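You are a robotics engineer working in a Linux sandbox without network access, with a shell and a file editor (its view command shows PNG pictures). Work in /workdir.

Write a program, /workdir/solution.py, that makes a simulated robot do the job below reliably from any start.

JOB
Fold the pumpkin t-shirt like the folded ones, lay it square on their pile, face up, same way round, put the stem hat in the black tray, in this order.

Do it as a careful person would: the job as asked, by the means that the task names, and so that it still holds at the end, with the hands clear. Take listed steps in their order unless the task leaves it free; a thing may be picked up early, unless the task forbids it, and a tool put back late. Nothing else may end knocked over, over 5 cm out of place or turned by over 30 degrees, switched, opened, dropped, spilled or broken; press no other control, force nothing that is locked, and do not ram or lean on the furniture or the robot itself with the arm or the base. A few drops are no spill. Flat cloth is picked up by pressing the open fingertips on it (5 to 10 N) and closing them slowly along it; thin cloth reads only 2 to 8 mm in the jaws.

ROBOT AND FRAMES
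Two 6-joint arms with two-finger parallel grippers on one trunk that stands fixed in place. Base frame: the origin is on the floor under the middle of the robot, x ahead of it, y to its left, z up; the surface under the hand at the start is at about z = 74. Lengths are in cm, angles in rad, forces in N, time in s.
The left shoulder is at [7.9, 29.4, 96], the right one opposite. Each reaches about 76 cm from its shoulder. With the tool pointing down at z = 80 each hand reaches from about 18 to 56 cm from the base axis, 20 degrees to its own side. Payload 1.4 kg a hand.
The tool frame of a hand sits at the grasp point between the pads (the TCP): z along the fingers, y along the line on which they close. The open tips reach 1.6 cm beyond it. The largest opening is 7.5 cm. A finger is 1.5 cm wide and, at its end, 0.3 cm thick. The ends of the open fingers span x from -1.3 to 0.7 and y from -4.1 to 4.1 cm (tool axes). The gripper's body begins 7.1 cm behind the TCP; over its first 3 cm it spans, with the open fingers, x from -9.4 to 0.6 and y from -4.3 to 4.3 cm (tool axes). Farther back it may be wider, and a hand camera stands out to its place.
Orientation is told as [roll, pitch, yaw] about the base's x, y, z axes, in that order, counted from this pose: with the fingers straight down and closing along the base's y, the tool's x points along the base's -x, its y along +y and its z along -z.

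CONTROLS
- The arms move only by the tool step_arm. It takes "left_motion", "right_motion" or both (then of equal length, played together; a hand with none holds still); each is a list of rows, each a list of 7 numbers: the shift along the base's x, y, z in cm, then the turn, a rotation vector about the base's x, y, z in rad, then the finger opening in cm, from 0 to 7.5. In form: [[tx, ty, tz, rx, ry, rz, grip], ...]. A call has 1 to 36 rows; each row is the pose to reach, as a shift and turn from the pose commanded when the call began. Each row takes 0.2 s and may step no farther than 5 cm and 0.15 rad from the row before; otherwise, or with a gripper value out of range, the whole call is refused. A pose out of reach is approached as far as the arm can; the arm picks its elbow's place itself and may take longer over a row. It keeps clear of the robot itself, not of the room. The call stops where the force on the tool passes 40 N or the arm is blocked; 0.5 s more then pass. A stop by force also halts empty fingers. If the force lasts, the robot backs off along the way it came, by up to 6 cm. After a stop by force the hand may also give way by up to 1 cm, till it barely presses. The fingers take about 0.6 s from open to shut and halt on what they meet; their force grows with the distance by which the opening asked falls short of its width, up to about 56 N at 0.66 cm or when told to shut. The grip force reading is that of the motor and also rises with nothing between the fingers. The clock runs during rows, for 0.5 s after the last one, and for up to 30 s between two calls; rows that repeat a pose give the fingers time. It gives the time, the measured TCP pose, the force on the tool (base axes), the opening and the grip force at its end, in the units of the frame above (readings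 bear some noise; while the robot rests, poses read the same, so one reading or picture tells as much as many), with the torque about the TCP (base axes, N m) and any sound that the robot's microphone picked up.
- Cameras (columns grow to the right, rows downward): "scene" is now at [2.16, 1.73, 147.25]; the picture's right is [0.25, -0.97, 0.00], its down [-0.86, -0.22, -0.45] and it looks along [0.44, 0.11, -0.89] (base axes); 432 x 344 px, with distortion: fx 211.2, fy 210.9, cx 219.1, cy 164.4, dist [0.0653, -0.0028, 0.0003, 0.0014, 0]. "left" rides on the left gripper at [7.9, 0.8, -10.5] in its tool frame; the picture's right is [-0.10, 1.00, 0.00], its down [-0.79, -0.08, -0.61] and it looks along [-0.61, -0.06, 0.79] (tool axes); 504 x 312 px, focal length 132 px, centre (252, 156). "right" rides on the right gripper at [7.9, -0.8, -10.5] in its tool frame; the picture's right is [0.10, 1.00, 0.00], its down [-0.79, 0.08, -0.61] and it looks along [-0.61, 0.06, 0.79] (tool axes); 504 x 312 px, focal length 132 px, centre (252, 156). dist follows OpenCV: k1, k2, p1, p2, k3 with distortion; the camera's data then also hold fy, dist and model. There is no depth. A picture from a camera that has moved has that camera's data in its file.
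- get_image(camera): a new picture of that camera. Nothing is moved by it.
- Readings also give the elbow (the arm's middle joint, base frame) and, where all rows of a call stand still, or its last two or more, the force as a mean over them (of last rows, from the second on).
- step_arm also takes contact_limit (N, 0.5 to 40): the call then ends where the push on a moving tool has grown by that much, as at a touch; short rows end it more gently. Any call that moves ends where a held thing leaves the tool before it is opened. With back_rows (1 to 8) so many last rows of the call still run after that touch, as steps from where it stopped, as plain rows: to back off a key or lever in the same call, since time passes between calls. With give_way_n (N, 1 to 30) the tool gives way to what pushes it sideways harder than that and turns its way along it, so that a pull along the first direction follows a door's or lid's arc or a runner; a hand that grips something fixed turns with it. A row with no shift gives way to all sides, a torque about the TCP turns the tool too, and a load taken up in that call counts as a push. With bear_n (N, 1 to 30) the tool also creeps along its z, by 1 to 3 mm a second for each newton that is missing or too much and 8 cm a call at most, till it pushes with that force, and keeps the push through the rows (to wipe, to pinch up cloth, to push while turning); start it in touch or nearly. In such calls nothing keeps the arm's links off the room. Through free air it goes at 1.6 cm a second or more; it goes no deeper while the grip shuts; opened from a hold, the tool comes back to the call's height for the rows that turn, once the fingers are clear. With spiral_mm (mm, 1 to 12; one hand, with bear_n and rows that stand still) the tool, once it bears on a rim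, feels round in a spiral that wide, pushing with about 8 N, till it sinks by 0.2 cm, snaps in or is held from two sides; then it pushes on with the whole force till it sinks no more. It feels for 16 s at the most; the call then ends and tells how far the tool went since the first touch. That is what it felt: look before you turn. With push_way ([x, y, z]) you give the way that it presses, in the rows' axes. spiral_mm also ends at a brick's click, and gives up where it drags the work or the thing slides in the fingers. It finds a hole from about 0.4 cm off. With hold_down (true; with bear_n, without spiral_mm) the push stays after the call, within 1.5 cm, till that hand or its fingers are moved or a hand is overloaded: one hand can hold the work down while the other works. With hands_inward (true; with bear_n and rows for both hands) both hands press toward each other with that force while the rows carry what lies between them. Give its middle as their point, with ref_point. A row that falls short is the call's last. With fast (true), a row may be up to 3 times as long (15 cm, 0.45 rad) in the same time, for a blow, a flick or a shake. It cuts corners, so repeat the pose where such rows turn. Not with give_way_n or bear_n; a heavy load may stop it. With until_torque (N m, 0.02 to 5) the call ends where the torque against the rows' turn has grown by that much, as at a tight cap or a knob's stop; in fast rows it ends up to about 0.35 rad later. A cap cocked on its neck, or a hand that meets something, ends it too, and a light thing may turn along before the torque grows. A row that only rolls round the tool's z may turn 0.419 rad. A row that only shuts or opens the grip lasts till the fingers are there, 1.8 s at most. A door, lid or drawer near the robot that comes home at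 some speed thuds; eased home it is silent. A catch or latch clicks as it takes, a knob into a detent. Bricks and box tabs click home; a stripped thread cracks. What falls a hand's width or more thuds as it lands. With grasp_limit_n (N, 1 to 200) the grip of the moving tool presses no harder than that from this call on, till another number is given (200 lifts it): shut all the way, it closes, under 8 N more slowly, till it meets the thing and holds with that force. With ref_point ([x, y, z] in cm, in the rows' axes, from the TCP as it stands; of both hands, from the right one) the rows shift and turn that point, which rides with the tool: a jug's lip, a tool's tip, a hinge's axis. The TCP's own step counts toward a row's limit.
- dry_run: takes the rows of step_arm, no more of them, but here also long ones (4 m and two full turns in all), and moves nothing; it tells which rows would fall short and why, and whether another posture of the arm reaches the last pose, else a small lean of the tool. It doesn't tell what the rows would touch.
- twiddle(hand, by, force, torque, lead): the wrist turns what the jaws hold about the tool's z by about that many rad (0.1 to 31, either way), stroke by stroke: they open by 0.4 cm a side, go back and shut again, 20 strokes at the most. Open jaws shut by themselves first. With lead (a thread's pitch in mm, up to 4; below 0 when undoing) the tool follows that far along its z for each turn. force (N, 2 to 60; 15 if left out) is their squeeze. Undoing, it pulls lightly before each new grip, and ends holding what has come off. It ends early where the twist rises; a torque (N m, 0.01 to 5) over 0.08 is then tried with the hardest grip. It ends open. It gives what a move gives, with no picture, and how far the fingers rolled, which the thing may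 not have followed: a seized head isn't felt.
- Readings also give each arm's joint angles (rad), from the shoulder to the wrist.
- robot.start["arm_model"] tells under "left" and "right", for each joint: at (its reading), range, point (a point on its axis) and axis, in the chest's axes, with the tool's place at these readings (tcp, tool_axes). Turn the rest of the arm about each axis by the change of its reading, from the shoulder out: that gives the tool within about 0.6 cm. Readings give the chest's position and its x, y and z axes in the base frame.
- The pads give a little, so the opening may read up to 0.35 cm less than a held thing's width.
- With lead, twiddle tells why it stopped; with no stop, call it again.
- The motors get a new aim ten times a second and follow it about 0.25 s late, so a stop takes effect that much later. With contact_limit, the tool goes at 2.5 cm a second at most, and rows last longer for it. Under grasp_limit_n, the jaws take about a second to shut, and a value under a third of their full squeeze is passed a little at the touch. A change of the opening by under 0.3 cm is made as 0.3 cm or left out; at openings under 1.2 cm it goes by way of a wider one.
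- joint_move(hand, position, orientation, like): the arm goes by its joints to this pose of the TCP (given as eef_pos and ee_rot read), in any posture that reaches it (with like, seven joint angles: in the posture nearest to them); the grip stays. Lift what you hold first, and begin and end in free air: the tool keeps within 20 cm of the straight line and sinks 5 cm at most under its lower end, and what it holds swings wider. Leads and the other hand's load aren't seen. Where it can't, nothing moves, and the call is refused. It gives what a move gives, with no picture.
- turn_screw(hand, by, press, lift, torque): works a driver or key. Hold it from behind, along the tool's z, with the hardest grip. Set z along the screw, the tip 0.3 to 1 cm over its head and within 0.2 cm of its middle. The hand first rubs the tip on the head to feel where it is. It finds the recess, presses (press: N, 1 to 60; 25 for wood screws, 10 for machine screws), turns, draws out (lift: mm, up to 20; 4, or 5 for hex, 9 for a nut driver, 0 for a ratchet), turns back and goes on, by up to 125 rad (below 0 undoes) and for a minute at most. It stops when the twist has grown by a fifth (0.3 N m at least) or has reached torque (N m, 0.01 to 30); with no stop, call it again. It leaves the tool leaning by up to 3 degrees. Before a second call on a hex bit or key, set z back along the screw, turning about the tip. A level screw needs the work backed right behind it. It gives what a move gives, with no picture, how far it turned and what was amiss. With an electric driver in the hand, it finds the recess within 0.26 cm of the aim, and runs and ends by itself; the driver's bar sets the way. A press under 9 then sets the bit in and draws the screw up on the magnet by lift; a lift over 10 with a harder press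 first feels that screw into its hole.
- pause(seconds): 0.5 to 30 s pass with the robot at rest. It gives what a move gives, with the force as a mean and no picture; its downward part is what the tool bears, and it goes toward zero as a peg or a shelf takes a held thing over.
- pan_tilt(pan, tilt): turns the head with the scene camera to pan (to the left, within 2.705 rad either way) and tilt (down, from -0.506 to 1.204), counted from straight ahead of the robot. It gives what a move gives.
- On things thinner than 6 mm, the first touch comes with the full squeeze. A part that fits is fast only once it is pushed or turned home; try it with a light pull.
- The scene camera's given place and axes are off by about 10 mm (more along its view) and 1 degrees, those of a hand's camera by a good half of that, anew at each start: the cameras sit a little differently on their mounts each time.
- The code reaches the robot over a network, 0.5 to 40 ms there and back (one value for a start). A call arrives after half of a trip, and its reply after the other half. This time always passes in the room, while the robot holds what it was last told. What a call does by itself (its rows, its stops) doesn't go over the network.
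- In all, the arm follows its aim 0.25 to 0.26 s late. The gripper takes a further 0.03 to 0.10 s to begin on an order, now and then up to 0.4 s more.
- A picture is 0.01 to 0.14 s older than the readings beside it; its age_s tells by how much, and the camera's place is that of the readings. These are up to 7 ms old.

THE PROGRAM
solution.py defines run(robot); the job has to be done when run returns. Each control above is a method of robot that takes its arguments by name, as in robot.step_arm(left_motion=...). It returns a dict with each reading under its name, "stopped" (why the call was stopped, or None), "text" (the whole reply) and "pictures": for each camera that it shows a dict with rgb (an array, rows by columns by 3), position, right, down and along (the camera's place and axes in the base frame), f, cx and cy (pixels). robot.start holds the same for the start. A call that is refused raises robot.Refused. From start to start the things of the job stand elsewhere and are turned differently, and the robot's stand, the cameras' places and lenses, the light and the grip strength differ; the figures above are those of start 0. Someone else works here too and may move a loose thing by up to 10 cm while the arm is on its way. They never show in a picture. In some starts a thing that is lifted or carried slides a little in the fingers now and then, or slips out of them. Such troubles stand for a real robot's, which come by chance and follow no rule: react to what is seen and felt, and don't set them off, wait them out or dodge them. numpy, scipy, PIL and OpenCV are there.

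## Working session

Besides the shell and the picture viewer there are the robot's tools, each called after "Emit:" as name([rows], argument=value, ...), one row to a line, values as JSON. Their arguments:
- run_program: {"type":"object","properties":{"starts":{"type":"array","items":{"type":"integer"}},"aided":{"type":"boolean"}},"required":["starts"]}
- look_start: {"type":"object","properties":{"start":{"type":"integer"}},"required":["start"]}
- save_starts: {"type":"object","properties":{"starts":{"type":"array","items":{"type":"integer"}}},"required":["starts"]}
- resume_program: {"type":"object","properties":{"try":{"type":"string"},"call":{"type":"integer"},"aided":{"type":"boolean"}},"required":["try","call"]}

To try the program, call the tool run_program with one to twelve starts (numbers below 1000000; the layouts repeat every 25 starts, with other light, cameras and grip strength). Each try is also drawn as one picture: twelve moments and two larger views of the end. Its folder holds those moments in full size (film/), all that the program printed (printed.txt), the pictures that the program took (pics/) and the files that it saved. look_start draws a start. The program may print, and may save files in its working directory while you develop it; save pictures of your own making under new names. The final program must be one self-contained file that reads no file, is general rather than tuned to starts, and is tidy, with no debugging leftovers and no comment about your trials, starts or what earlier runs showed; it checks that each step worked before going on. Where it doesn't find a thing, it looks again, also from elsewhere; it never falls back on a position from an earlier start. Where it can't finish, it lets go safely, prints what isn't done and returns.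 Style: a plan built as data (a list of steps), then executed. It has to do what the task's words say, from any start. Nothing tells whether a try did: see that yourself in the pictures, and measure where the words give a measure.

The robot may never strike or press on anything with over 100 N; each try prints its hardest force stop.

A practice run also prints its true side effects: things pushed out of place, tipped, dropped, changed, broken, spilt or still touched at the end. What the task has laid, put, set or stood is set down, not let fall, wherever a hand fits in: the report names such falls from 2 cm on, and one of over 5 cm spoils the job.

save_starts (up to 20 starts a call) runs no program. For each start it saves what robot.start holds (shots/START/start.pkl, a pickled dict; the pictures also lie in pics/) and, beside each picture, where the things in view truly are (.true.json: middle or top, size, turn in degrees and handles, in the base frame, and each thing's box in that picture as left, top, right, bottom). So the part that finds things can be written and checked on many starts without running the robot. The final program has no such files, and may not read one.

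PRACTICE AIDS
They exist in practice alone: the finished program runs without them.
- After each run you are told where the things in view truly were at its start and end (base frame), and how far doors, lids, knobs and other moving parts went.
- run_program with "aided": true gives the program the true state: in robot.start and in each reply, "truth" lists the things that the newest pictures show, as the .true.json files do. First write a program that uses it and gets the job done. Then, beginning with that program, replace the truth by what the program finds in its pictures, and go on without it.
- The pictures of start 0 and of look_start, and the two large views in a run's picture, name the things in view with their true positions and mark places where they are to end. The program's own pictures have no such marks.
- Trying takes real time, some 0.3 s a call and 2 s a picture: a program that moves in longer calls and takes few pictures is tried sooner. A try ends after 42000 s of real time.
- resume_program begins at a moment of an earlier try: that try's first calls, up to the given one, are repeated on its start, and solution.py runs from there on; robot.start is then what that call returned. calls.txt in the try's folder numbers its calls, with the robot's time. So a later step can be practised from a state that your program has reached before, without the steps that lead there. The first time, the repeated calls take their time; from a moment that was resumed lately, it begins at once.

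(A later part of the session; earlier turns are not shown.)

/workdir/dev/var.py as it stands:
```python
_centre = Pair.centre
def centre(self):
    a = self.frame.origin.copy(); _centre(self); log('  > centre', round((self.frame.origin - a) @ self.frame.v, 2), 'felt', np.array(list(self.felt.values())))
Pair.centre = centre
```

View /workdir/v/o.png

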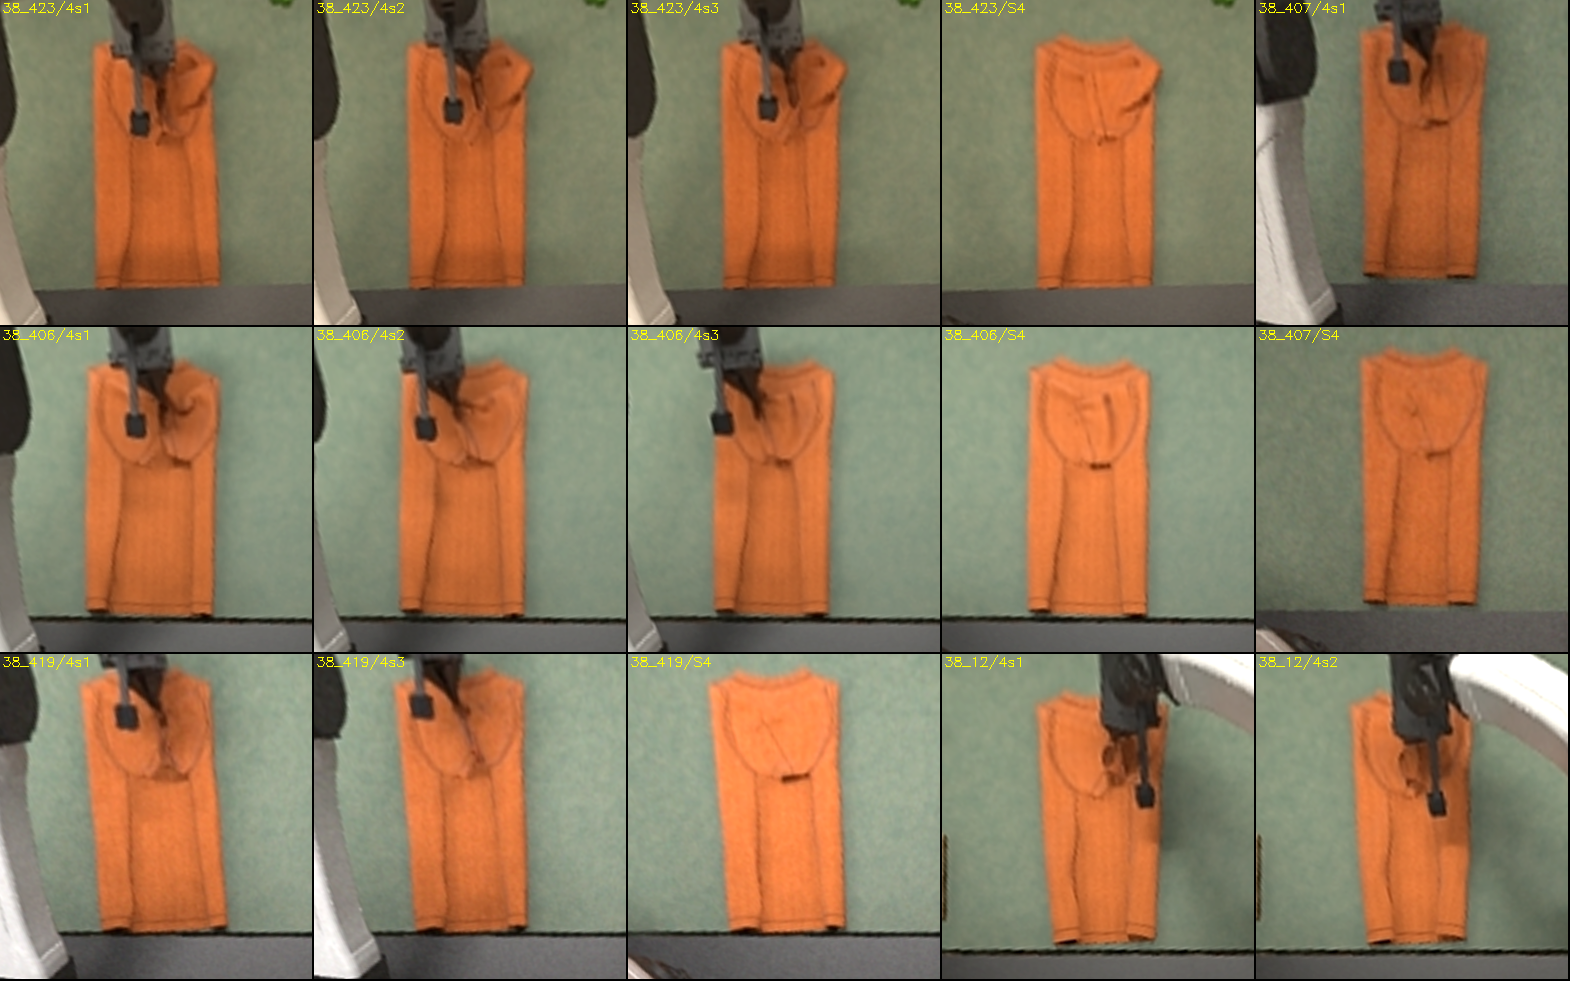

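```bash
cd /workdir/dev; for d in /workdir/runs/03[78]_start*; do echo -n "${d##*/} "; sed -n '/== 14 /,$p' $d/log.txt | grep move_hat | tail -3 | sed 's/.*move_hat//; s/\]\[[^]]*\]/]/' | cut -c1-45 | paste -sd'|'; done; for s in 406 429 303; do echo $s; sed -n '/== 11 /,/== 14 /p' /workdir/runs/038_start$s/log.txt | grep "match_face\|PRINT\|pinch_up\|drag" | cut -c1-190; done;  N=10s0,13s0,13s1,13s2 K=10 C=1 python3 b1.py 38 406,429,303
```

```text
037_start12  r[53.9 -25.7 78.6] F[-1 0 3] o0.85/12 | r[53.8 -25.6 78.1] F[-1 0 0] o4.96/0 | r[53.1 -25.7 89.7] F[-1 0 -1] o4.96/0 
037_start17  r[53.9 -25.3 76.8] F[0 -1 2] o1.16/13 | r[53.6 -25.3 76.4] F[-1 0 1] o4.96/0 | r[52.9 -25.4 88. ] F[-1 0 0] o4.96/0 
037_start19  r[53.7 -15.3 77. ] F[0 -1 1] o1.3/13 | r[53.6 -15.3 76.9] F[-1 -1 0] o4.99/0 | r[52.9 -15.3 88.2] F[-2 0 -1] o4.99/0 
037_start21  r[49.6 -20.7 77.4] F[0 -1 1] o1.4/13 | r[49.1 -20.9 77. ] F[0 0 1] o5.0/0 | r[48.5 -20.9 88.6] F[-1 0 -2] o5.0/0 
037_start401  r[47.8 -15.6 76.6] F[-1 -1 5] o0.88/11 | r[47.8 -15.7 76.1] F[-1 0 2] o5.03/0 | r[47.7 -15.8 87.7] F[-1 1 0] o5.03/0 
037_start404  r[47.5 -31.6 76.3] F[-2 0 6] o0.83/14 | r[47.6 -31.5 75.8] F[0 1 1] o4.97/0 | r[46.9 -31.5 87.5] F[0 0 0] o4.97/0 
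037_start406  r[53.5 -20.8 76.3] F[0 -1 3] o2.96/9 | r[53.5 -20.8 76.2] F[0 0 0] o4.97/0 | r[52.9 -21. 87.9] F[0 0 -1] o4.97/0 
037_start407  r[48.9 -14.9 77.1] F[0 2 3] o1.29/13 | r[48.9 -14.9 77. ] F[0 0 1] o5.01/0 | r[48.3 -15.1 88.4] F[-2 -1 0] o5.01/0 
037_start419  r[53.4 -15.3 77. ] F[0 -1 2] o0.8/16 | r[53.3 -15.3 76.9] F[-1 0 1] o4.99/0 | r[52.8 -15.1 88.4] F[-1 0 -1] o4.99/0 
037_start423  r[48.9 -20.6 77.7] F[-1 -1 4] o0.82/16 | r[48.6 -20.6 77.3] F[-1 -1 1] o5.01/0 | r[48.5 -20.5 89.2] F[0 0 -1] o5.01/0 
037_start429  r[47. -31.9 77.3] F[-1 0 6] o0.73/19 | r[46.8 -31.8 76.7] F[0 0 1] o5.05/0 | r[46.5 -31.7 88.7] F[0 0 0] o5.05/0 
037_start454  r[47.7 -31.9 76.3] F[-1 1 5] o0.83/16 | r[47.5 -31.9 75.7] F[0 1 1] o5.02/0 | r[47.2 -31.9 87.8] F[1 -1 -1] o5.02/0 
038_start12  r[53.8 -25.6 77.4] F[-2 -1 5] o1.33/10 | r[53.9 -25.6 77.4] F[-1 0 1] o5.03/0 | r[53.3 -25.4 88.7] F[0 1 -1] o5.03/0 
038_start303  r[54.6 -31.5 77.3] F[0 0 0] o1.25/12 | r[54.5 -31.5 77.1] F[0 0 1] o5.04/0 | r[53.8 -31.4 88.6] F[-2 0 -2] o5.04/0 
038_start309  r[49. -16. 76.8] F[-1 0 3] o1.48/9 | r[49.1 -15.9 76.6] F[0 0 0] o4.96/0 | r[48.5 -16.3 88.2] F[-1 0 -2] o4.96/0 
038_start310  r[53.8 -26.5 76.6] F[0 0 1] o1.27/12 | r[53.8 -26.5 76.6] F[0 0 1] o4.97/0 | r[52.9 -26.6 87.6] F[0 0 -1] o4.97/0 
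038_start401  r[48.1 -15.9 76.4] F[-1 -2 6] o0.91/11 | r[48. -16. 75.8] F[-1 1 0] o5.04/0 | r[47.8 -16.1 87.6] F[1 0 -1] o5.04/0 
038_start406  r[53.9 -20.6 77.1] F[0 -1 2] o1.35/10 | r[53.8 -20.6 76.9] F[0 -1 0] o5.04/0 | r[53.4 -20.7 88.5] F[-1 0 -1] o5.04/0 
038_start407  r[49.3 -14.7 77.2] F[0 0 3] o0.69/18 | r[49. -14.8 76.6] F[0 -1 0] o5.04/0 | r[48.6 -15. 88.4] F[0 0 -1] o5.04/0 
038_start419  r[53.6 -15.3 77.2] F[-1 0 4] o0.86/10 | r[53.2 -15.4 76.6] F[-1 1 2] o4.99/0 | r[53.2 -15.4 88.3] F[0 0 -1] o4.99/0 
038_start423  r[48.5 -21. 80.5] F[1 0 -1] o0.88/13 | r[49.1 -20.7 79.9] F[0 -1 0] o0.88/13 | r[49.1 -20.6 77.1] F[-2 -1 4] o0.9/15 STOP s
038_start429  r[48.1 -31.7 76.3] F[-2 0 2] o0.87/12 | r[48.1 -31.6 76.1] F[0 -1 0] o5.03/0 | r[47.6 -31.6 87.9] F[0 0 0] o5.03/0 
038_start454  r[47.9 -31.9 76. ] F[1 0 2] o1.01/13 | r[47.5 -31.7 75.4] F[1 1 0] o5.02/0 | r[47.1 -31.7 87.2] F[-2 0 -1] o5.02/0 
038_start46  r[49.2 -20.7 77. ] F[0 -1 4] o0.66/21 | r[49.2 -20.8 76.9] F[0 0 1] o4.95/0 | r[48.7 -20.9 88.5] F[0 1 -2] o4.95/0 
406
166 [203] pinch_up l[43.1 20.6 75.4][32 -31 -109] F[-3 0 8] o0.78/46 r[40.8 12.8 75.8][-31 -33 106] F[-1 -2 6] o0.83/47 
  > match_face shift [1.69 0.8 ] turn -7.0 q0.92
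188 [233] drag l[33. -12.3 83.4][1 -33 -89] F[0 0 1] o2.16/0 r[32.2 -22.9 83.2][0 -32 91] F[1 0 0] o2.13/0 
191 [239] drag l[32.4 -13.3 80.6][4 -36 -84] F[4 1 5] o2.0/0 r[31.8 -23.1 79.3][-3 -34 99] F[2 0 3] o2.03/0 
192 [241] drag l[30.6 -13.8 80.7][5 -37 -85] F[4 1 4] o2.0/0 r[31.3 -23.5 79.2][-5 -34 100] F[2 0 4] o2.03/0 
193 [242] drag l[30.3 -13.6 80.8][5 -38 -85] F[3 0 4] o2.0/0 r[31. -23.6 79.2][-6 -33 101] F[2 0 6] o2.0/0 
194 [242] drag l[30.2 -13.5 80.8][6 -38 -85] F[3 -2 3] o2.0/0 r[30.8 -23.5 79.2][-7 -33 101] F[2 0 5] o2.0/0 
196 [245] drag l[29.9 -11.4 88.2][0 -33 -83] F[0 0 -1] o2.0/0 r[30.6 -25.8 86.7][1 -34 96] F[-1 1 -1] o2.03/0 
  > match_face shift [0.21 0.66] turn -2.0 q0.91
429
142 [168] pinch_up l[38.8 10.3 74.1][32 -32 -101] F[-2 1 6] o0.9/29 r[40. -1.4 73.5][-33 -32 114] F[0 0 5] o0.84/52 
  > match_face shift [ 3.2  -1.42] turn 4.0 q0.94
164 [199] drag l[29.3 -19. 83.4][0 -34 -90] F[1 0 0] o2.1/0 r[28.2 -29.8 83.1][0 -32 90] F[0 0 1] o2.14/0 
168 [208] drag l[27.8 -18.7 79. ][6 -38 -96] F[3 -2 3] o1.99/0 r[26.4 -28.2 79. ][-6 -32 90] F[3 -2 3] o1.76/0 
169 [210] drag l[26.3 -17.6 78.8][6 -39 -97] F[4 -1 4] o1.97/0 r[24.9 -27.5 79. ][-8 -32 91] F[2 0 4] o2.04/0 
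170 [211] drag l[26.1 -17.4 78.8][7 -40 -97] F[3 -2 4] o1.97/0 r[24.3 -27.4 79. ][-9 -32 92] F[2 -1 6] o2.04/0 
172 [213] drag l[26.3 -15.3 85.9][1 -33 -94] F[1 -2 0] o2.0/0 r[23.9 -29.7 86.6][1 -33 86] F[0 1 -2] o2.04/0 
  > match_face shift [-0.13  0.01] turn -11.0 q0.96
176 [225] drag l[28.7 -18.3 83.5][1 -33 -96] F[0 -1 0] o2.0/0 r[26.3 -28.8 83.3][0 -33 83] F[0 -1 0] o2.04/0 
180 [234] drag l[28.6 -18.8 79. ][2 -37 -89] F[2 0 4] o1.99/0 r[26.5 -28.5 79.1][1 -33 91] F[-2 -2 7] o2.04/0 
181 [236] drag l[28.2 -18.5 79. ][4 -38 -89] F[3 -1 3] o1.99/0 r[26.7 -28.4 79.1][2 -33 91] F[-2 -2 6] o2.06/0 
182 [237] drag l[27.8 -18.2 78.9][4 -38 -89] F[2 -1 3] o1.99/0 r[26.8 -28.4 79.1][2 -33 91] F[-3 0 4] o2.04/0 
184 [239] drag l[27.8 -16.2 86.8][0 -33 -87] F[0 -1 0] o2.0/0 r[26.5 -30.8 87.3][1 -33 92] F[0 -1 -1] o2.04/0 
  > match_face shift [-0.39  0.44] turn -5.0 q0.97
303
156 [192] pinch_up l[42.2 10.8 76. ][33 -31 -107] F[-2 2 7] o0.79/34 r[41.5 2. 76.1][-33 -32 109] F[-1 0 5] o0.67/30 
  > match_face shift [-0.45 -0.38] turn 7.0 q0.98
178 [223] drag l[31.7 -23.4 83.3][0 -34 -83] F[2 -2 2] o2.14/0 r[33.9 -34.1 83.6][1 -29 92] F[-1 0 1] o2.14/0 
181 [229] drag l[32. -23.5 80.6][1 -36 -90] F[0 0 2] o1.82/0 r[33.9 -33.9 79.2][-1 -31 92] F[1 -2 5] o1.82/0 
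182 [230] drag l[32.1 -23.5 80.5][1 -38 -91] F[0 -2 5] o1.82/0 r[33.8 -33.8 79.2][-3 -30 92] F[1 -4 7] o1.82/0 
183 [231] drag l[32.1 -23.3 80.5][2 -39 -91] F[0 -3 4] o1.82/0 r[33.6 -33.4 79.2][-4 -30 93] F[1 -5 6] o1.82/0 
184 [232] drag l[32.2 -22.9 80.5][2 -39 -92] F[0 -5 5] o1.82/0 r[33.4 -33.1 79.2][-5 -30 93] F[2 -4 5] o1.82/0 
186 [234] drag l[32.1 -20.3 88.3][0 -33 -89] F[1 -3 0] o1.82/0 r[33. -34.9 87.1][2 -31 87] F[2 0 -1] o1.82/0 
  > match_face shift [-0.53  0.3 ] turn 5.0 q0.98
```

View /workdir/v/o.png

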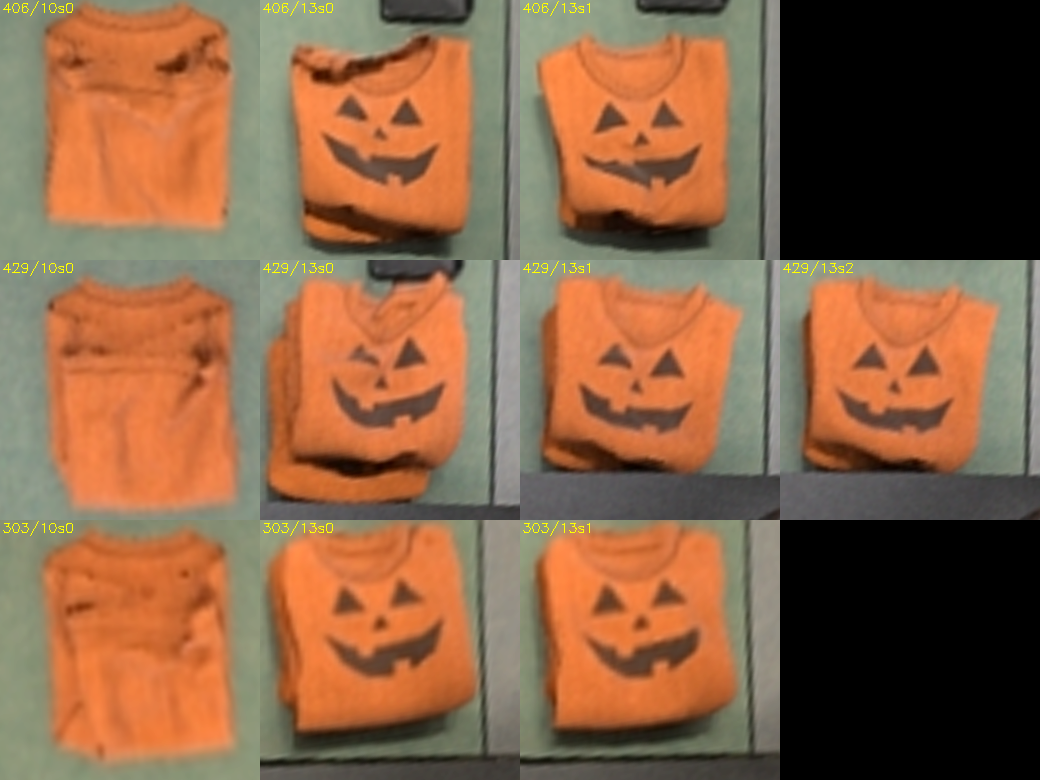

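```bash
cd /workdir/dev; wc -l p1.py p2.py debug.py var.py; cat mk.sh; cat p1.py
```

```text
  641 p1.py
  766 p2.py
   99 debug.py
    4 var.py
 1510 total
#!/bin/bash
cd /workdir/dev
if [ "$1" = final ]; then cat p1.py p2.py > ../solution.py; else cat p1.py p2.py debug.py var.py > ../solution.py; fi
python3 -c "import ast;ast.parse(open('/workdir/solution.py').read())"; wc -l ../solution.py
"""Fold the pumpkin t-shirt, lay it on the pile of folded ones, put the stem hat in the tray.

The shirt lies face down with its hem toward the robot. Its sides are folded in by the sleeve tips
and its hem is folded up to the collar. The packet is turned round on the table, taken by its open
end and laid over onto the pile, where it comes to lie face up with the collar away from the robot.

The scene camera tells where things are; the hand cameras guide the last centimetres.
Lengths are in cm and headings in degrees, in the base frame. A hand's pose is that of its tips.
"""
from collections import namedtuple
from contextlib import suppress
from dataclasses import dataclass, field
from functools import partial

import cv2
import numpy as np
from scipy.optimize import least_squares
from scipy.spatial.transform import Rotation

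UP = np.array([0, 0, 1.0])
LEVEL = np.array([1, 1, 0.0])
SIDES = {"left": 1, "right": -1}

# The robot.
SHOULDER = {"left": np.array([6, 30, 96.0]), "right": np.array([6, -30, 96.0])}
UPPER_ARM, FOREARM, WRIST_LINK = 26.4, 25.2, 7.35
POINTING_DOWN = np.diag([-1, 1, -1.0])
TIP = np.array([0, 0, 1.6])                 # from the TCP, in tool axes
WRIST = np.array([-4.24, 0, -18.35])        # from the tips, in tool axes
CAMERA_CORNER = np.array([9.6, 0, -10.8])   # from the tips, in tool axes
SAG = 0.7                                   # how far under its aim a hand comes to rest
PLATE_EDGE, PLATE_TOP = 16.0, 85.5          # the plate on which the arms stand
PAIR_LEAN, PAIR_GAP = 33, 10.6              # what hands side by side need to clear each other
HEAD_VIEWS = [(0.15, 1.05), (0.15, 0.9), (0.45, 1.1), (-0.2, 1.05)]

# The things. The shirt's outline is given as (u from the hem, v from the middle).
TABLE = 74.0
HEM_CORNER, SLEEVE_TIP, NECK_POINT, NAPE = (0, 15.05), (30.6, 23), (39.7, 5.1), (38.5, 0)
OPEN_SIDE = [HEM_CORNER, (22.7, 15), (22.3, 18.8), SLEEVE_TIP, (35, 16), NECK_POINT]
PILE_OUTLINE = [(-9.9, 8.7), (8.1, 8.7), (9.9, 5.1), (8.7, 0), (9.9, -5.1), (8.1, -8.7), (-9.9, -8.7)]
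PILE_HEIGHT, LAID_HEIGHT = 4.1, 7.7
TRAY_SIZE, TRAY_HEIGHT, TRAY_FLOOR = 10.0, 1.8, 0.4
HAT_WIDTH, HAT_BRIM = 4.45, 1.2             # how wide its leaves are, and how high they stand
STEM_GRIP = (0.4, 3.0)                      # how far beyond its axis and how high the tips take the stem
HAT_CARRY = 3.8                             # just enough to clear the tray's rim
HANDOVER = np.array([50, 2, TABLE])         # a free spot that both hands reach


class Trouble(Exception):
    """A step did not go as planned."""


# ---------------------------------------------------------------- geometry

def vec(*values):
    return np.array(values, float)


def unit(v):
    return v / np.linalg.norm(v)


def wrap(deg):
    return (deg + 180) % 360 - 180


def direction(deg):
    return vec(np.cos(np.radians(deg)), np.sin(np.radians(deg)), 0)


def heading(v):
    return np.degrees(np.arctan2(v[1], v[0]))


def at_height(point, z):
    return vec(point[0], point[1], z)


def distance(a, b):
    """Distance along the table."""
    return np.hypot(a[0] - b[0], a[1] - b[1])


def rotation(rotvec):
    return Rotation.from_rotvec(rotvec).as_matrix()


def blend(first, last, share):
    """The orientation that lies the given share of the way between two others."""
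    return rotation(Rotation.from_matrix(last @ first.T).as_rotvec() * share) @ first


def leaned(axes, toward, deg):
    """The tool's axes after its body has leaned over toward a level direction."""
    return rotation(np.cross(UP, toward) * np.radians(deg)) @ axes


def upright(yaw):
    return rotation(UP * np.radians(yaw)) @ POINTING_DOWN


class Frame:
    """A place and heading on the table: u runs along the heading, v to its left."""

    def __init__(self, origin, deg):
        self.origin, self.deg = at_height(origin, TABLE), wrap(deg)
        self.u, self.v = direction(deg), direction(deg + 90)

    def at(self, u, v, z=0.0):
        return self.origin + u * self.u + v * self.v + z * UP

    def local(self, points):
        offset = np.asarray(points)[..., :2] - self.origin[:2]
        return offset @ self.u[:2], offset @ self.v[:2]

    def polygon(self, corners):
        return np.array([self.at(u, v) for u, v in corners])

    def shifted(self, by):
        return Frame(self.origin + by, self.deg)


# ---------------------------------------------------------------- the arms

def reach(hand, place):
    return distance(place, SHOULDER[hand])


def nearer_hand(place):
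    return min(SIDES, key=lambda hand: reach(hand, place))


def table_reading(hand, place):
    """The height at which a hand reads the table: the farther out, the more the arm sags."""
    return TABLE + 0.2 + 0.6 * min(reach(hand, place) / 50, 1.1) ** 4


def posture(hand, tip, axes):
    """Reach to spare (cm), wrist pitch and wrist roll (rad) of an arm with its tool so placed."""
    wrist = tip + axes @ WRIST - SHOULDER[hand]
    out = unit(wrist * LEVEL)
    across = np.cross(UP, out)
    along = axes[:, 2]
    link = unit(along - (along @ across) * across)
    span = vec(wrist @ out - 2, wrist[2]) - WRIST_LINK * vec(link @ out, link[2])
    length = np.linalg.norm(span)
    bend = np.arccos(np.clip((length**2 + FOREARM**2 - UPPER_ARM**2) / (2 * length * FOREARM), -1, 1))
    pitch = np.arctan2(span[1], span[0]) - bend - np.arctan2(link[2], link @ out) - 0.25
    normal = np.cross(across, link)
    roll = np.arctan2(axes[:, 0] @ np.cross(normal, along), axes[:, 0] @ normal)
    return UPPER_ARM + FOREARM - length, pitch, roll


def reaches(hand, tip, axes, spare=2.5):
    slack, pitch, roll = posture(hand, tip, axes)
    return slack > spare and pitch < 1.3 and abs(roll) < 1.9


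def least_lean(hand, tip, yaw, toward=None, spare=3.0):
    """The most upright tool axes that reach a place, leaning toward the shoulder or as told."""
    if toward is None:
        toward = unit((SHOULDER[hand] - tip) * LEVEL)
    for deg in range(60):
        axes = leaned(upright(yaw), toward, deg)
        if reaches(hand, tip, axes, spare):
            return axes
    raise Trouble(f"the {hand} hand does not reach {np.round(tip)}")


def within_joints(hand, tip, axes):
    """The given axes, turned no more than the joints' ranges make necessary."""
    def misses(turn):
        slack, pitch, roll = posture(hand, tip, rotation(turn) @ axes)
        return [*turn, *(30 * np.maximum([(1.8 - slack) / 10, pitch - 1.5, abs(roll) - 1.98], 0))]

    return rotation(least_squares(misses, np.zeros(3)).x) @ axes


def paired(hand, tip, deg, pitch=0.0):
    """Tool axes for work side by side: closing along a heading, leaning apart, pitched forward."""
    side = SIDES[hand]
    for lean in range(PAIR_LEAN, 41):
        axes = leaned(upright(deg - 90 * side), direction(deg + 90 * side), lean)
        axes = leaned(axes, direction(deg), pitch)
        if posture(hand, tip, axes)[0] > 2.5:
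            break
    return axes


class Pose(namedtuple("Pose", "tip axes grip", defaults=(None, None, None))):
    def raised(self, by):
        return self._replace(tip=self.tip + by * UP)

    def finger_tips(self):
        return np.array([self.tip + self.axes @ vec(0.45, side * (self.grip / 2 + 0.15), 0)
                         for side in (-1, 1)])


ASIDE = {"left": Pose(vec(36, 42, 88), leaned(upright(20), direction(153), 11), 3),
         "right": Pose(vec(32, -24, 90), leaned(upright(45), direction(-90), 20), 3)}
PARKED = {"left": Pose(vec(24, 50, 98), leaned(upright(45), direction(-135), 17), 4),
          "right": Pose(vec(24, -45, 98), leaned(upright(-30), direction(140), 16), 4)}


class Arms:
    """Moves the hands along ways of poses. What a pose leaves open stays as it is."""

    def __init__(self, robot):
        self.robot, self.reply = robot, robot.start
        self.aim = {hand: self.pose(hand) for hand in SIDES}

    def pose(self, hand):
        axes = Rotation.from_euler("xyz", self.reply[hand + "_ee_rot"]).as_matrix() @ POINTING_DOWN
        tip = np.array(self.reply[hand + "_eef_pos"]) + axes @ TIP
        return Pose(tip, axes, float(np.clip(self.reply[hand + "_opening"], 0, 7.5)))

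    def lag(self, hand):
        """How far the aim lies beyond the place that the soft arm has got to."""
        return self.aim[hand].tip - self.pose(hand).tip

    def holds(self, hand, least=0.09):
        return self.aim[hand].grip == 0 and self.pose(hand).grip > least

    def move(self, ways, step=4.8, turn=0.145, **options):
        rows = [{hand: self.aim[hand] for hand in ways}]
        for poses in zip(*ways.values()):
            goal = {hand: Pose(*(old if new is None else new for new, old in zip(pose, rows[-1][hand])))
                    for hand, pose in zip(ways, poses)}
            for row in self._divide(rows[-1], self._reachable(goal), step, turn):
                rows += self._divide(rows[-1], self._reachable(row), 4.9, 0.148)
        self.play({hand: [row[hand] for row in rows[1:]] for hand in ways}, **options)

    def play(self, paths, **options):
        """Send rows as they are, in as many calls as it takes."""
        for first in range(0, len(next(iter(paths.values()))), 36):
            part = {hand: path[first:first + 36] for hand, path in paths.items()}
            motions = {hand + "_motion": [self._row(hand, pose) for pose in path]
                       for hand, path in part.items()}
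            self.reply = self.robot.step_arm(**motions, **options)
            stopped = self.reply["stopped"]
            for hand, path in part.items():
                self._note_aim(hand, path[-1], "bear_n" in options)
            if stopped and ("contact_limit" in options or "bear_n" in options):
                return
            if stopped:
                raise Trouble(stopped)
            if "out of reach" in self.reply["text"]:
                return

    def bear(self, paths, force):
        self.play(paths, bear_n=force, push_way=[0, 0, -1])

    def press(self, hands, force):
        """Lower hands till they bear on what is under them."""
        for _ in range(3):
            self.bear({hand: [self.aim[hand]] * 8 for hand in hands}, force)
            hands = [hand for hand in hands if self.reply[hand + "_force"][2] < 2.5]
            if self.reply["stopped"] or not hands:
                return

    def lift(self, shifts):
        """Come off the table from where the hands are; pressing has bent the arms out of their aim."""
        with suppress(Trouble):
            self.move({hand: [Pose(self.pose(hand).tip + shift + SAG * UP)] * 2
                       for hand, shift in shifts.items()})

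    def _note_aim(self, hand, goal, bearing):
        reached = self.pose(hand)
        if self.reply["stopped"] or "out of reach" in self.reply["text"]:
            goal = reached._replace(grip=goal.grip)
        elif bearing:
            give = 0.2 + (reach(hand, goal.tip) / 35) ** 2
            goal = goal._replace(tip=at_height(goal.tip, reached.tip[2] - give))
        self.aim[hand] = goal

    def _row(self, hand, pose):
        start = self.aim[hand]
        shift = (pose.tip - pose.axes @ TIP) - (start.tip - start.axes @ TIP)
        turn = Rotation.from_matrix(pose.axes @ start.axes.T).as_rotvec()
        return [float(x) for x in (*shift, *turn, pose.grip)]

    def apart(self, tips):
        """Aims for one hand or both, moved so far that the hands clear each other."""
        left, right = (tips.get(hand, self.aim[hand].tip) for hand in SIDES)
        lack = max(0, PAIR_GAP - distance(left, right)) * unit((left - right) * LEVEL) / len(tips)
        return {hand: tip + SIDES[hand] * lack for hand, tip in tips.items()}

    def _reachable(self, row):
        """The row with the hands far enough apart and leaning as their joints need."""
        tips = self.apart({hand: pose.tip for hand, pose in row.items()})
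        return {hand: Pose(tips[hand], within_joints(hand, tips[hand], pose.axes), pose.grip)
                for hand, pose in row.items()}

    @staticmethod
    def _divide(first, last, step, turn):
        count = 1
        for hand, a in first.items():
            b = last[hand]
            count = max(count, np.linalg.norm(b.tip - a.tip) / step,
                        np.linalg.norm(b.tip - a.tip - (b.axes - a.axes) @ TIP) / 4.9,
                        Rotation.from_matrix(b.axes @ a.axes.T).magnitude() / turn)
        return [{hand: Pose(a.tip + (last[hand].tip - a.tip) * share,
                            blend(a.axes, last[hand].axes, share),
                            a.grip + (last[hand].grip - a.grip) * share) for hand, a in first.items()}
                for share in np.linspace(0, 1, int(np.ceil(count)) + 1)[1:]]

    def rise(self, hands, z=86.0):
        low = [hand for hand in hands if self.aim[hand].tip[2] < z - 0.5]
        if low:
            self.move({hand: [Pose(at_height(self.aim[hand].tip, z))] for hand in low})

    def park(self, hands=tuple(SIDES)):
        """Take the hands out of the scene camera's view."""
        away = [hand for hand in hands if not self.parked(hand)]
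        if away:
            self.rise(away)
            self.move({hand: [ASIDE[hand], PARKED[hand]] for hand in away})
        for hand in away:
            aim = self.aim[hand]
            self.aim[hand] = aim._replace(tip=at_height(aim.tip, self.pose(hand).tip[2] + SAG))

    def parked(self, hand):
        return distance(self.aim[hand].tip, PARKED[hand].tip) < 3

    def come(self, goals):
        """Bring hands from wherever they are to poses in free air over the table."""
        self.rise(goals, 82.0)
        self.move({hand: [ASIDE[hand] if self.parked(hand) else Pose(), goal]
                   for hand, goal in goals.items()})

    def settle(self, ways, **options):
        """Move so that the hands themselves, not just their aims, get to the poses."""
        self.move({hand: [pose._replace(tip=pose.tip + self.lag(hand)) for pose in way]
                   for hand, way in ways.items()}, **options)

    def arrive(self, hand, pose):
        """Work a hand closely up to a pose against the friction of its joints."""
        for _ in range(5):
            self.settle({hand: [pose] * 3})
            tip = self.pose(hand).tip
            if distance(tip, pose.tip) < 0.25 and abs(tip[2] - pose.tip[2]) < 0.5:
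                return

    def nudge(self, shifts, **options):
        """Move along ways that are given as shifts from where the hands are."""
        self.move({hand: [Pose(self.aim[hand].tip + shift) for shift in way]
                   for hand, way in shifts.items()}, **options)


# ---------------------------------------------------------------- pictures

GRID = 0.25
MAT = np.array([120, 150, 120.0])   # the colour that the mat has once a picture is white-balanced
ORANGE = 0.065                      # the redness halfway between the mat's and the cloth's


def project(picture, points):
    """Columns and rows at which points show."""
    offset = np.asarray(points, float) - picture["position"]
    depth = offset @ picture["along"]
    x, y = (offset @ picture[axis] / np.maximum(depth, 1e-3) for axis in ("right", "down"))
    if "dist" in picture:
        k1, k2, p1, p2, k3 = picture["dist"]
        r = np.minimum(x * x + y * y, 4)
        scale = 1 + k1 * r + k2 * r**2 + k3 * r**3
        x, y = (x * scale + 2 * p1 * x * y + p2 * (r + 2 * x * x),
                y * scale + p1 * (r + 2 * y * y) + 2 * p2 * x * y)
    return (np.where(depth > 0, picture["cx"] + picture["f"] * x, -9),
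            np.where(depth > 0, picture["cy"] + picture.get("fy", picture["f"]) * y, -9))


class TopView:
    """A picture redrawn as a map of the level plane at height z. What it doesn't show is black."""

    def __init__(self, picture, z, centre=(44, 4), half=(32, 52), grid=GRID):
        self.z, self.grid, self.corner = z, grid, vec(*centre[:2]) - half
        counts = np.round(2 * np.ones(2) * half / grid).astype(int) + 1
        x, y = np.meshgrid(*(low + np.arange(n) * grid for low, n in zip(self.corner, counts)))
        self.points = np.stack([x, y, np.full_like(x, z)], -1)
        columns, rows = (np.clip(a, -9, 9999).astype("f4") for a in project(picture, self.points))
        self.rgb = cv2.remap(picture["rgb"].astype("f4"), columns, rows, cv2.INTER_LINEAR)
        self.shown = self.rgb.max(-1) > 3

    def redness(self):
        return (self.rgb[..., 0] - self.rgb[..., 1]) / (self.rgb.sum(-1) + 12)

    def orange(self):
        return self.redness() > ORANGE

    def mat_green(self):
        return self.redness() < -0.05

    def leaf_green(self):
        red, green, blue = np.moveaxis(self.rgb / MAT, -1, 0)
        return (green > 1.35 * blue + 0.05) & (green > 1.1 * red)

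    def darkness(self):
        return np.clip(1 - self.rgb.max(-1) / MAT.max(), 0, 1) * self.shown

    def patches(self, mask, least_area, trim=3):
        """The connected parts of a mask, with their holes filled and thin lines left out."""
        filled = np.zeros(mask.shape, "u1")
        cv2.drawContours(filled, self._contours(mask.astype("u1")), -1, 1, cv2.FILLED)
        filled = cv2.morphologyEx(filled, cv2.MORPH_OPEN, np.ones((trim, trim)))
        found = []
        for contour in self._contours(filled):
            if cv2.contourArea(contour) * self.grid**2 > least_area:
                inside = cv2.drawContours(np.zeros_like(filled), [contour], -1, 1, cv2.FILLED) > 0
                outline = self.points[contour[:, 0, 1], contour[:, 0, 0]]
                core = cv2.erode(inside.astype("u1"), np.ones((9, 9))) > 0
                vivid = self.rgb[..., 0] - self.rgb[..., 1]
                printed = core & (vivid < 0.6 * np.median(vivid[inside]))
                found.append(Patch(self.points[inside], outline, self.points[printed], self.grid))
        return found

    @staticmethod
    def _contours(mask):
        return cv2.findContours(mask, cv2.RETR_EXTERNAL, cv2.CHAIN_APPROX_NONE)[0]


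class Patch:
    """A region of a top view: its points, its outline and the points of the dark print on it."""

    def __init__(self, points, outline, printed, grid):
        self.points, self.outline, self.printed = points, outline, printed
        self.area, self.centre = len(points) * grid**2, points.mean(0)
        self.shows_face = len(printed) * grid**2 > 10
        self.frame = self.length = self.width = self.fill = None

    def boxed(self, deg):
        """Fit the smallest rectangle whose length runs within 40 degrees of a heading."""
        boxes = []
        for angle in deg + np.arange(-40, 40.5, 1.0):
            low, high = np.percentile(Frame(self.centre, angle).local(self.points[::3]), [2, 98], axis=1)
            boxes.append((np.prod(high - low), angle, (low + high) / 2, (high - low) / 0.96))
        _, angle, middle, (self.length, self.width) = min(boxes, key=lambda box: box[0])
        self.frame = Frame(Frame(self.centre, angle).at(*middle), angle)
        self.fill = self.area / (self.length * self.width)
        return self


def white_balance(picture):
    """The gains that give the mat its usual colour. The mat is the least red part of the table."""
    view = TopView(picture, TABLE, (46, 10), (24, 32), 1.0)
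    colours, redness = view.rgb[view.shown], view.redness()[view.shown]
    return MAT / np.median(colours[redness <= np.percentile(redness, 40)], axis=0)


def nearest(patches, point):
    return min(patches, key=lambda patch: distance(patch.centre, point), default=None)


def shirt_outline(folded=(), half_width=9.0):
    """The shirt's outline with the given sides (+1 left, -1 right) folded in."""
    folded_side = [(0, half_width), (37.9, half_width), NECK_POINT]
    left, right = ([(u, side * v) for u, v in (folded_side if side in folded else OPEN_SIDE)]
                   for side in (1, -1))
    return np.array(left + [NAPE] + right[::-1])


def fit_outline(picture, patch, corners, guess):
    """The frame in which an outline fits a patch best, and the share of the patch's edge it meets."""
    eye = picture["position"]
    hidden = eye[0] + (PLATE_EDGE - eye[0]) * (eye[2] - TABLE) / (eye[2] - PLATE_TOP)
    points = patch.outline[patch.outline[:, 0] > hidden + 2.5][::2]
    edges = np.roll(corners, -1, 0) - corners

    def gaps(x):
        offset = np.stack(Frame(x[:2], x[2]).local(points), 1)[:, None] - corners
        share = np.clip((offset * edges).sum(-1) / (edges**2).sum(-1), 0, 1)
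        return np.linalg.norm(offset - share[..., None] * edges, axis=-1).min(1)

    x = vec(*guess.origin[:2], guess.deg)
    for scale in (3.0, 1.3):
        x = least_squares(gaps, x, loss="cauchy", f_scale=scale).x
    return Frame(x[:2], x[2]), np.mean(gaps(x) < 1.5)


def cloth_patches(picture, z):
    view = TopView(picture, TABLE + z)
    return view.patches(view.orange(), 150)


def find_spread_shirt(picture):
    for patch in cloth_patches(picture, 0.3):
        if patch.area > 900:
            guesses = (Frame(patch.centre - 20.5 * direction(deg), deg) for deg in (0, -20, 20))
            frame, share = max((fit_outline(picture, patch, shirt_outline(), guess) for guess in guesses),
                               key=lambda fit: fit[1])
            if share > 0.75:
                return frame, patch
    return None


def width_near_hem(shirt, patch):
    u, _ = shirt.local(patch.points)
    return np.sum((3 < u) & (u < 10)) * GRID**2 / 7


def room_before_hem(picture, shirt):
    """How much bare mat shows between the hem and the table's edge."""
    view = TopView(picture, TABLE, shirt.origin, 14)
    u, v = shirt.local(view.points)
    return np.sum(view.mat_green() & (-10 < u) & (u < 0) & (abs(v) < 8)) * GRID**2 / 16


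def find_pile(picture, near):
    """The folded shirts: a filled rectangle of cloth with the dark face printed on it."""
    boxes = [patch.boxed(0) for patch in cloth_patches(picture, PILE_HEIGHT) if patch.area < 500]
    return nearest([box for box in boxes if 15 < box.width < 23 and 15 < box.length < 25
                    and box.fill > 0.88 and box.shows_face], near)


def match_face(face, seen):
    """The frame of a seen print, given that of the same print elsewhere, and how alike they are."""
    def drawn(points, frame, margin):
        bins = [np.arange(min(along) - margin, max(along) + margin, GRID)
                for along in face.frame.local(face.printed)]
        return cv2.GaussianBlur(np.histogram2d(*frame.local(points), bins)[0].astype("f4"), (0, 0), 2)

    pattern, found = drawn(face.printed, face.frame, 1), []
    for deg in face.frame.deg + np.arange(-40, 41.0):
        frame = Frame(seen.printed.mean(0) + face.frame.origin - face.printed.mean(0), deg)
        score = cv2.matchTemplate(drawn(seen.printed, frame, 7), pattern, cv2.TM_CCORR_NORMED)
        shift = np.array(np.unravel_index(score.argmax(), score.shape)) * GRID - 6
        found.append((Frame(frame.at(*shift), deg), score.max()))
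    return max(found, key=lambda candidate: candidate[1])


def find_tray(picture, near=(48, 0, TABLE), within=(20, 44)):
    """The tray shows as a square black rim with brighter ground all round it."""
    reach = TRAY_SIZE / 2 + 2
    view = TopView(picture, near[2] + TRAY_HEIGHT - 0.3, near, np.add(within, reach))
    darkness, half = view.darkness(), int(reach / GRID)
    inner = np.s_[half:-half, half:-half]
    spots = np.stack(np.meshgrid(*[np.arange(-half - 10, half + 11) * GRID] * 2), -1)
    found = []
    for deg in range(-45, 45, 5):
        out = np.abs(Frame(vec(0, 0), deg).local(spots)).max(0) - TRAY_SIZE / 2
        rim, ground = (-0.9 < out) & (out < 0), (0.8 < out) & (out < 1.8)
        contrast = cv2.filter2D(darkness, -1, rim / rim.sum() - ground / ground.sum())[inner]
        found.append((contrast.max(), Frame(view.points[inner].reshape(-1, 3)[contrast.argmax()], deg)))
    contrast, frame = max(found, key=lambda candidate: candidate[0])
    return frame if contrast > 0.4 else None


def find_hat(picture, near, close=False):
    """The middle of the hat's foot. From close by, the width of its leaves tells how far off it is."""
    area = {"centre": near, "half": 14, "grid": 0.1} if close else {"grid": 0.2}
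    view, eye = TopView(picture, near[2] + HAT_BRIM, **area), picture["position"]
    hats = []
    for patch in view.patches(view.leaf_green(), 4):
        middle, radius = cv2.minEnclosingCircle(patch.outline[:, :2].astype("f4"))
        ray = at_height(middle, view.z) - eye
        width = np.ptp(patch.outline @ unit(np.cross(UP, ray)))
        if 1.5 < radius < 4:
            scale = HAT_WIDTH / width if close and abs(width - HAT_WIDTH) < 0.9 else 1
            hats.append(eye + scale * ray - HAT_BRIM * UP)
    return min(hats, key=lambda hat: distance(hat, near), default=None)


def match(picture, outline, around, levels, size=4.0, search=3.5):
    """The shift that fits a prism of cloth best to a picture, judged near one point, and how well."""
    grid = 0.1
    view = TopView(picture, np.mean(levels), around, size, grid)
    weight = (np.clip((view.redness() - ORANGE) / 0.1, -1, 1) * (view.rgb.max(-1) > 25)).astype("f4")
    margin = int(round(search / grid))
    shape = np.zeros(np.add(weight.shape, 2 * margin), "u1")
    eye = picture["position"]
    for z in np.linspace(*levels, 4):
        seen = eye[:2] + (outline[:, :2] - eye[:2]) * (eye[2] - view.z) / (eye[2] - z)
        cv2.fillPoly(shape, [np.round(((seen - view.corner) / grid + margin) * 16).astype("i4")],
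                     255, cv2.LINE_8, 4)
    score = cv2.matchTemplate(shape.astype("f4") / 127.5 - 1, weight, cv2.TM_CCORR)
    score /= np.abs(weight).sum() + 1
    shift_y, shift_x = (margin - np.indices(score.shape)) * grid
    best = np.argmax(score - 0.025 * (shift_x**2 + shift_y**2) / search**2)
    return vec(shift_x.flat[best], shift_y.flat[best], 0), score.flat[best]


def mount_error(picture, pose):
    """How far a hand camera sits from its given place (tool axes), judged by its own finger tips."""
    tips = pose.finger_tips()
    seen = []
    for column, row in np.stack(project(picture, tips), 1).astype(int):
        window = picture["rgb"][row - 18:row + 20, column - 17:column + 18].max(2).astype("f4")
        window = cv2.resize(window, None, fx=4, fy=4, interpolation=cv2.INTER_CUBIC)
        dark, bright = np.percentile(window[-16:], 8), np.percentile(window[:24], 20)
        labels = cv2.connectedComponents((window < (dark + bright) / 2).astype("u1"))[1]
        if bright < 1.7 * dark or not labels[-1].any():
            return None
        rows, columns = np.nonzero(labels == np.bincount(labels[-1][labels[-1] > 0]).argmax())
        if rows.min() < 8:
            return None
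        seen.append([column - 17.5 + (columns[rows < rows.min() + 6].mean() + 0.5) / 4,
                     row - 18.5 + (rows.min() + 2.5) / 4])

    def misses(error):
        moved = {**picture, "position": picture["position"] + pose.axes @ error}
        return (np.stack(project(moved, tips), 1) - seen).ravel()

    fit = least_squares(misses, np.zeros(3))
    return fit.x if np.abs(fit.fun).max() < 4 else None


class Eyes:
    def __init__(self, robot, arms):
        self.robot, self.arms = robot, arms
        self.head = None
        self.mount = {hand: np.zeros(3) for hand in SIDES}
        self.gains = {}

    def picture(self, camera):
        picture = self.robot.get_image(camera=camera)["pictures"][camera]
        if camera not in self.gains:
            self.gains[camera] = white_balance(picture)
        return {**picture, "rgb": (picture["rgb"] * self.gains[camera]).astype("f4")}

    def find(self, name, finder):
        """Look for a thing with the hands out of the way, from other head poses too if need be."""
        self.arms.park()
        for view in HEAD_VIEWS:
            if view != self.head:
                self.robot.pan_tilt(pan=view[0], tilt=view[1])
                self.head = view
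            found = finder(self.picture("scene"))
            if found is not None:
                return found
        raise Trouble(f"the {name} is not to be seen")

    def from_hand(self, hand):
        """A hand camera's picture, with its mount corrected and the fingers blacked out."""
        picture, pose = self.picture(hand), self.arms.pose(hand)
        picture["position"] = picture["position"] + pose.axes @ self.mount[hand]
        finger = np.array([(x, y, 0.15) for x in (-1.4, 0.8) for y in (-0.25, 0.6)]
                          + [(x, y, -7) for x in (-2.5, 2.5) for y in (-0.3, 4.5)])
        for side in (-1, 1):
            corners = pose.tip + ((finger + vec(0, pose.grip / 2, 0)) * vec(1, side, 1)) @ pose.axes.T
            hull = cv2.convexHull(np.stack(project(picture, corners), 1).astype("i4"))
            cv2.fillConvexPoly(picture["rgb"], hull, (0, 0, 0))
        return picture
```

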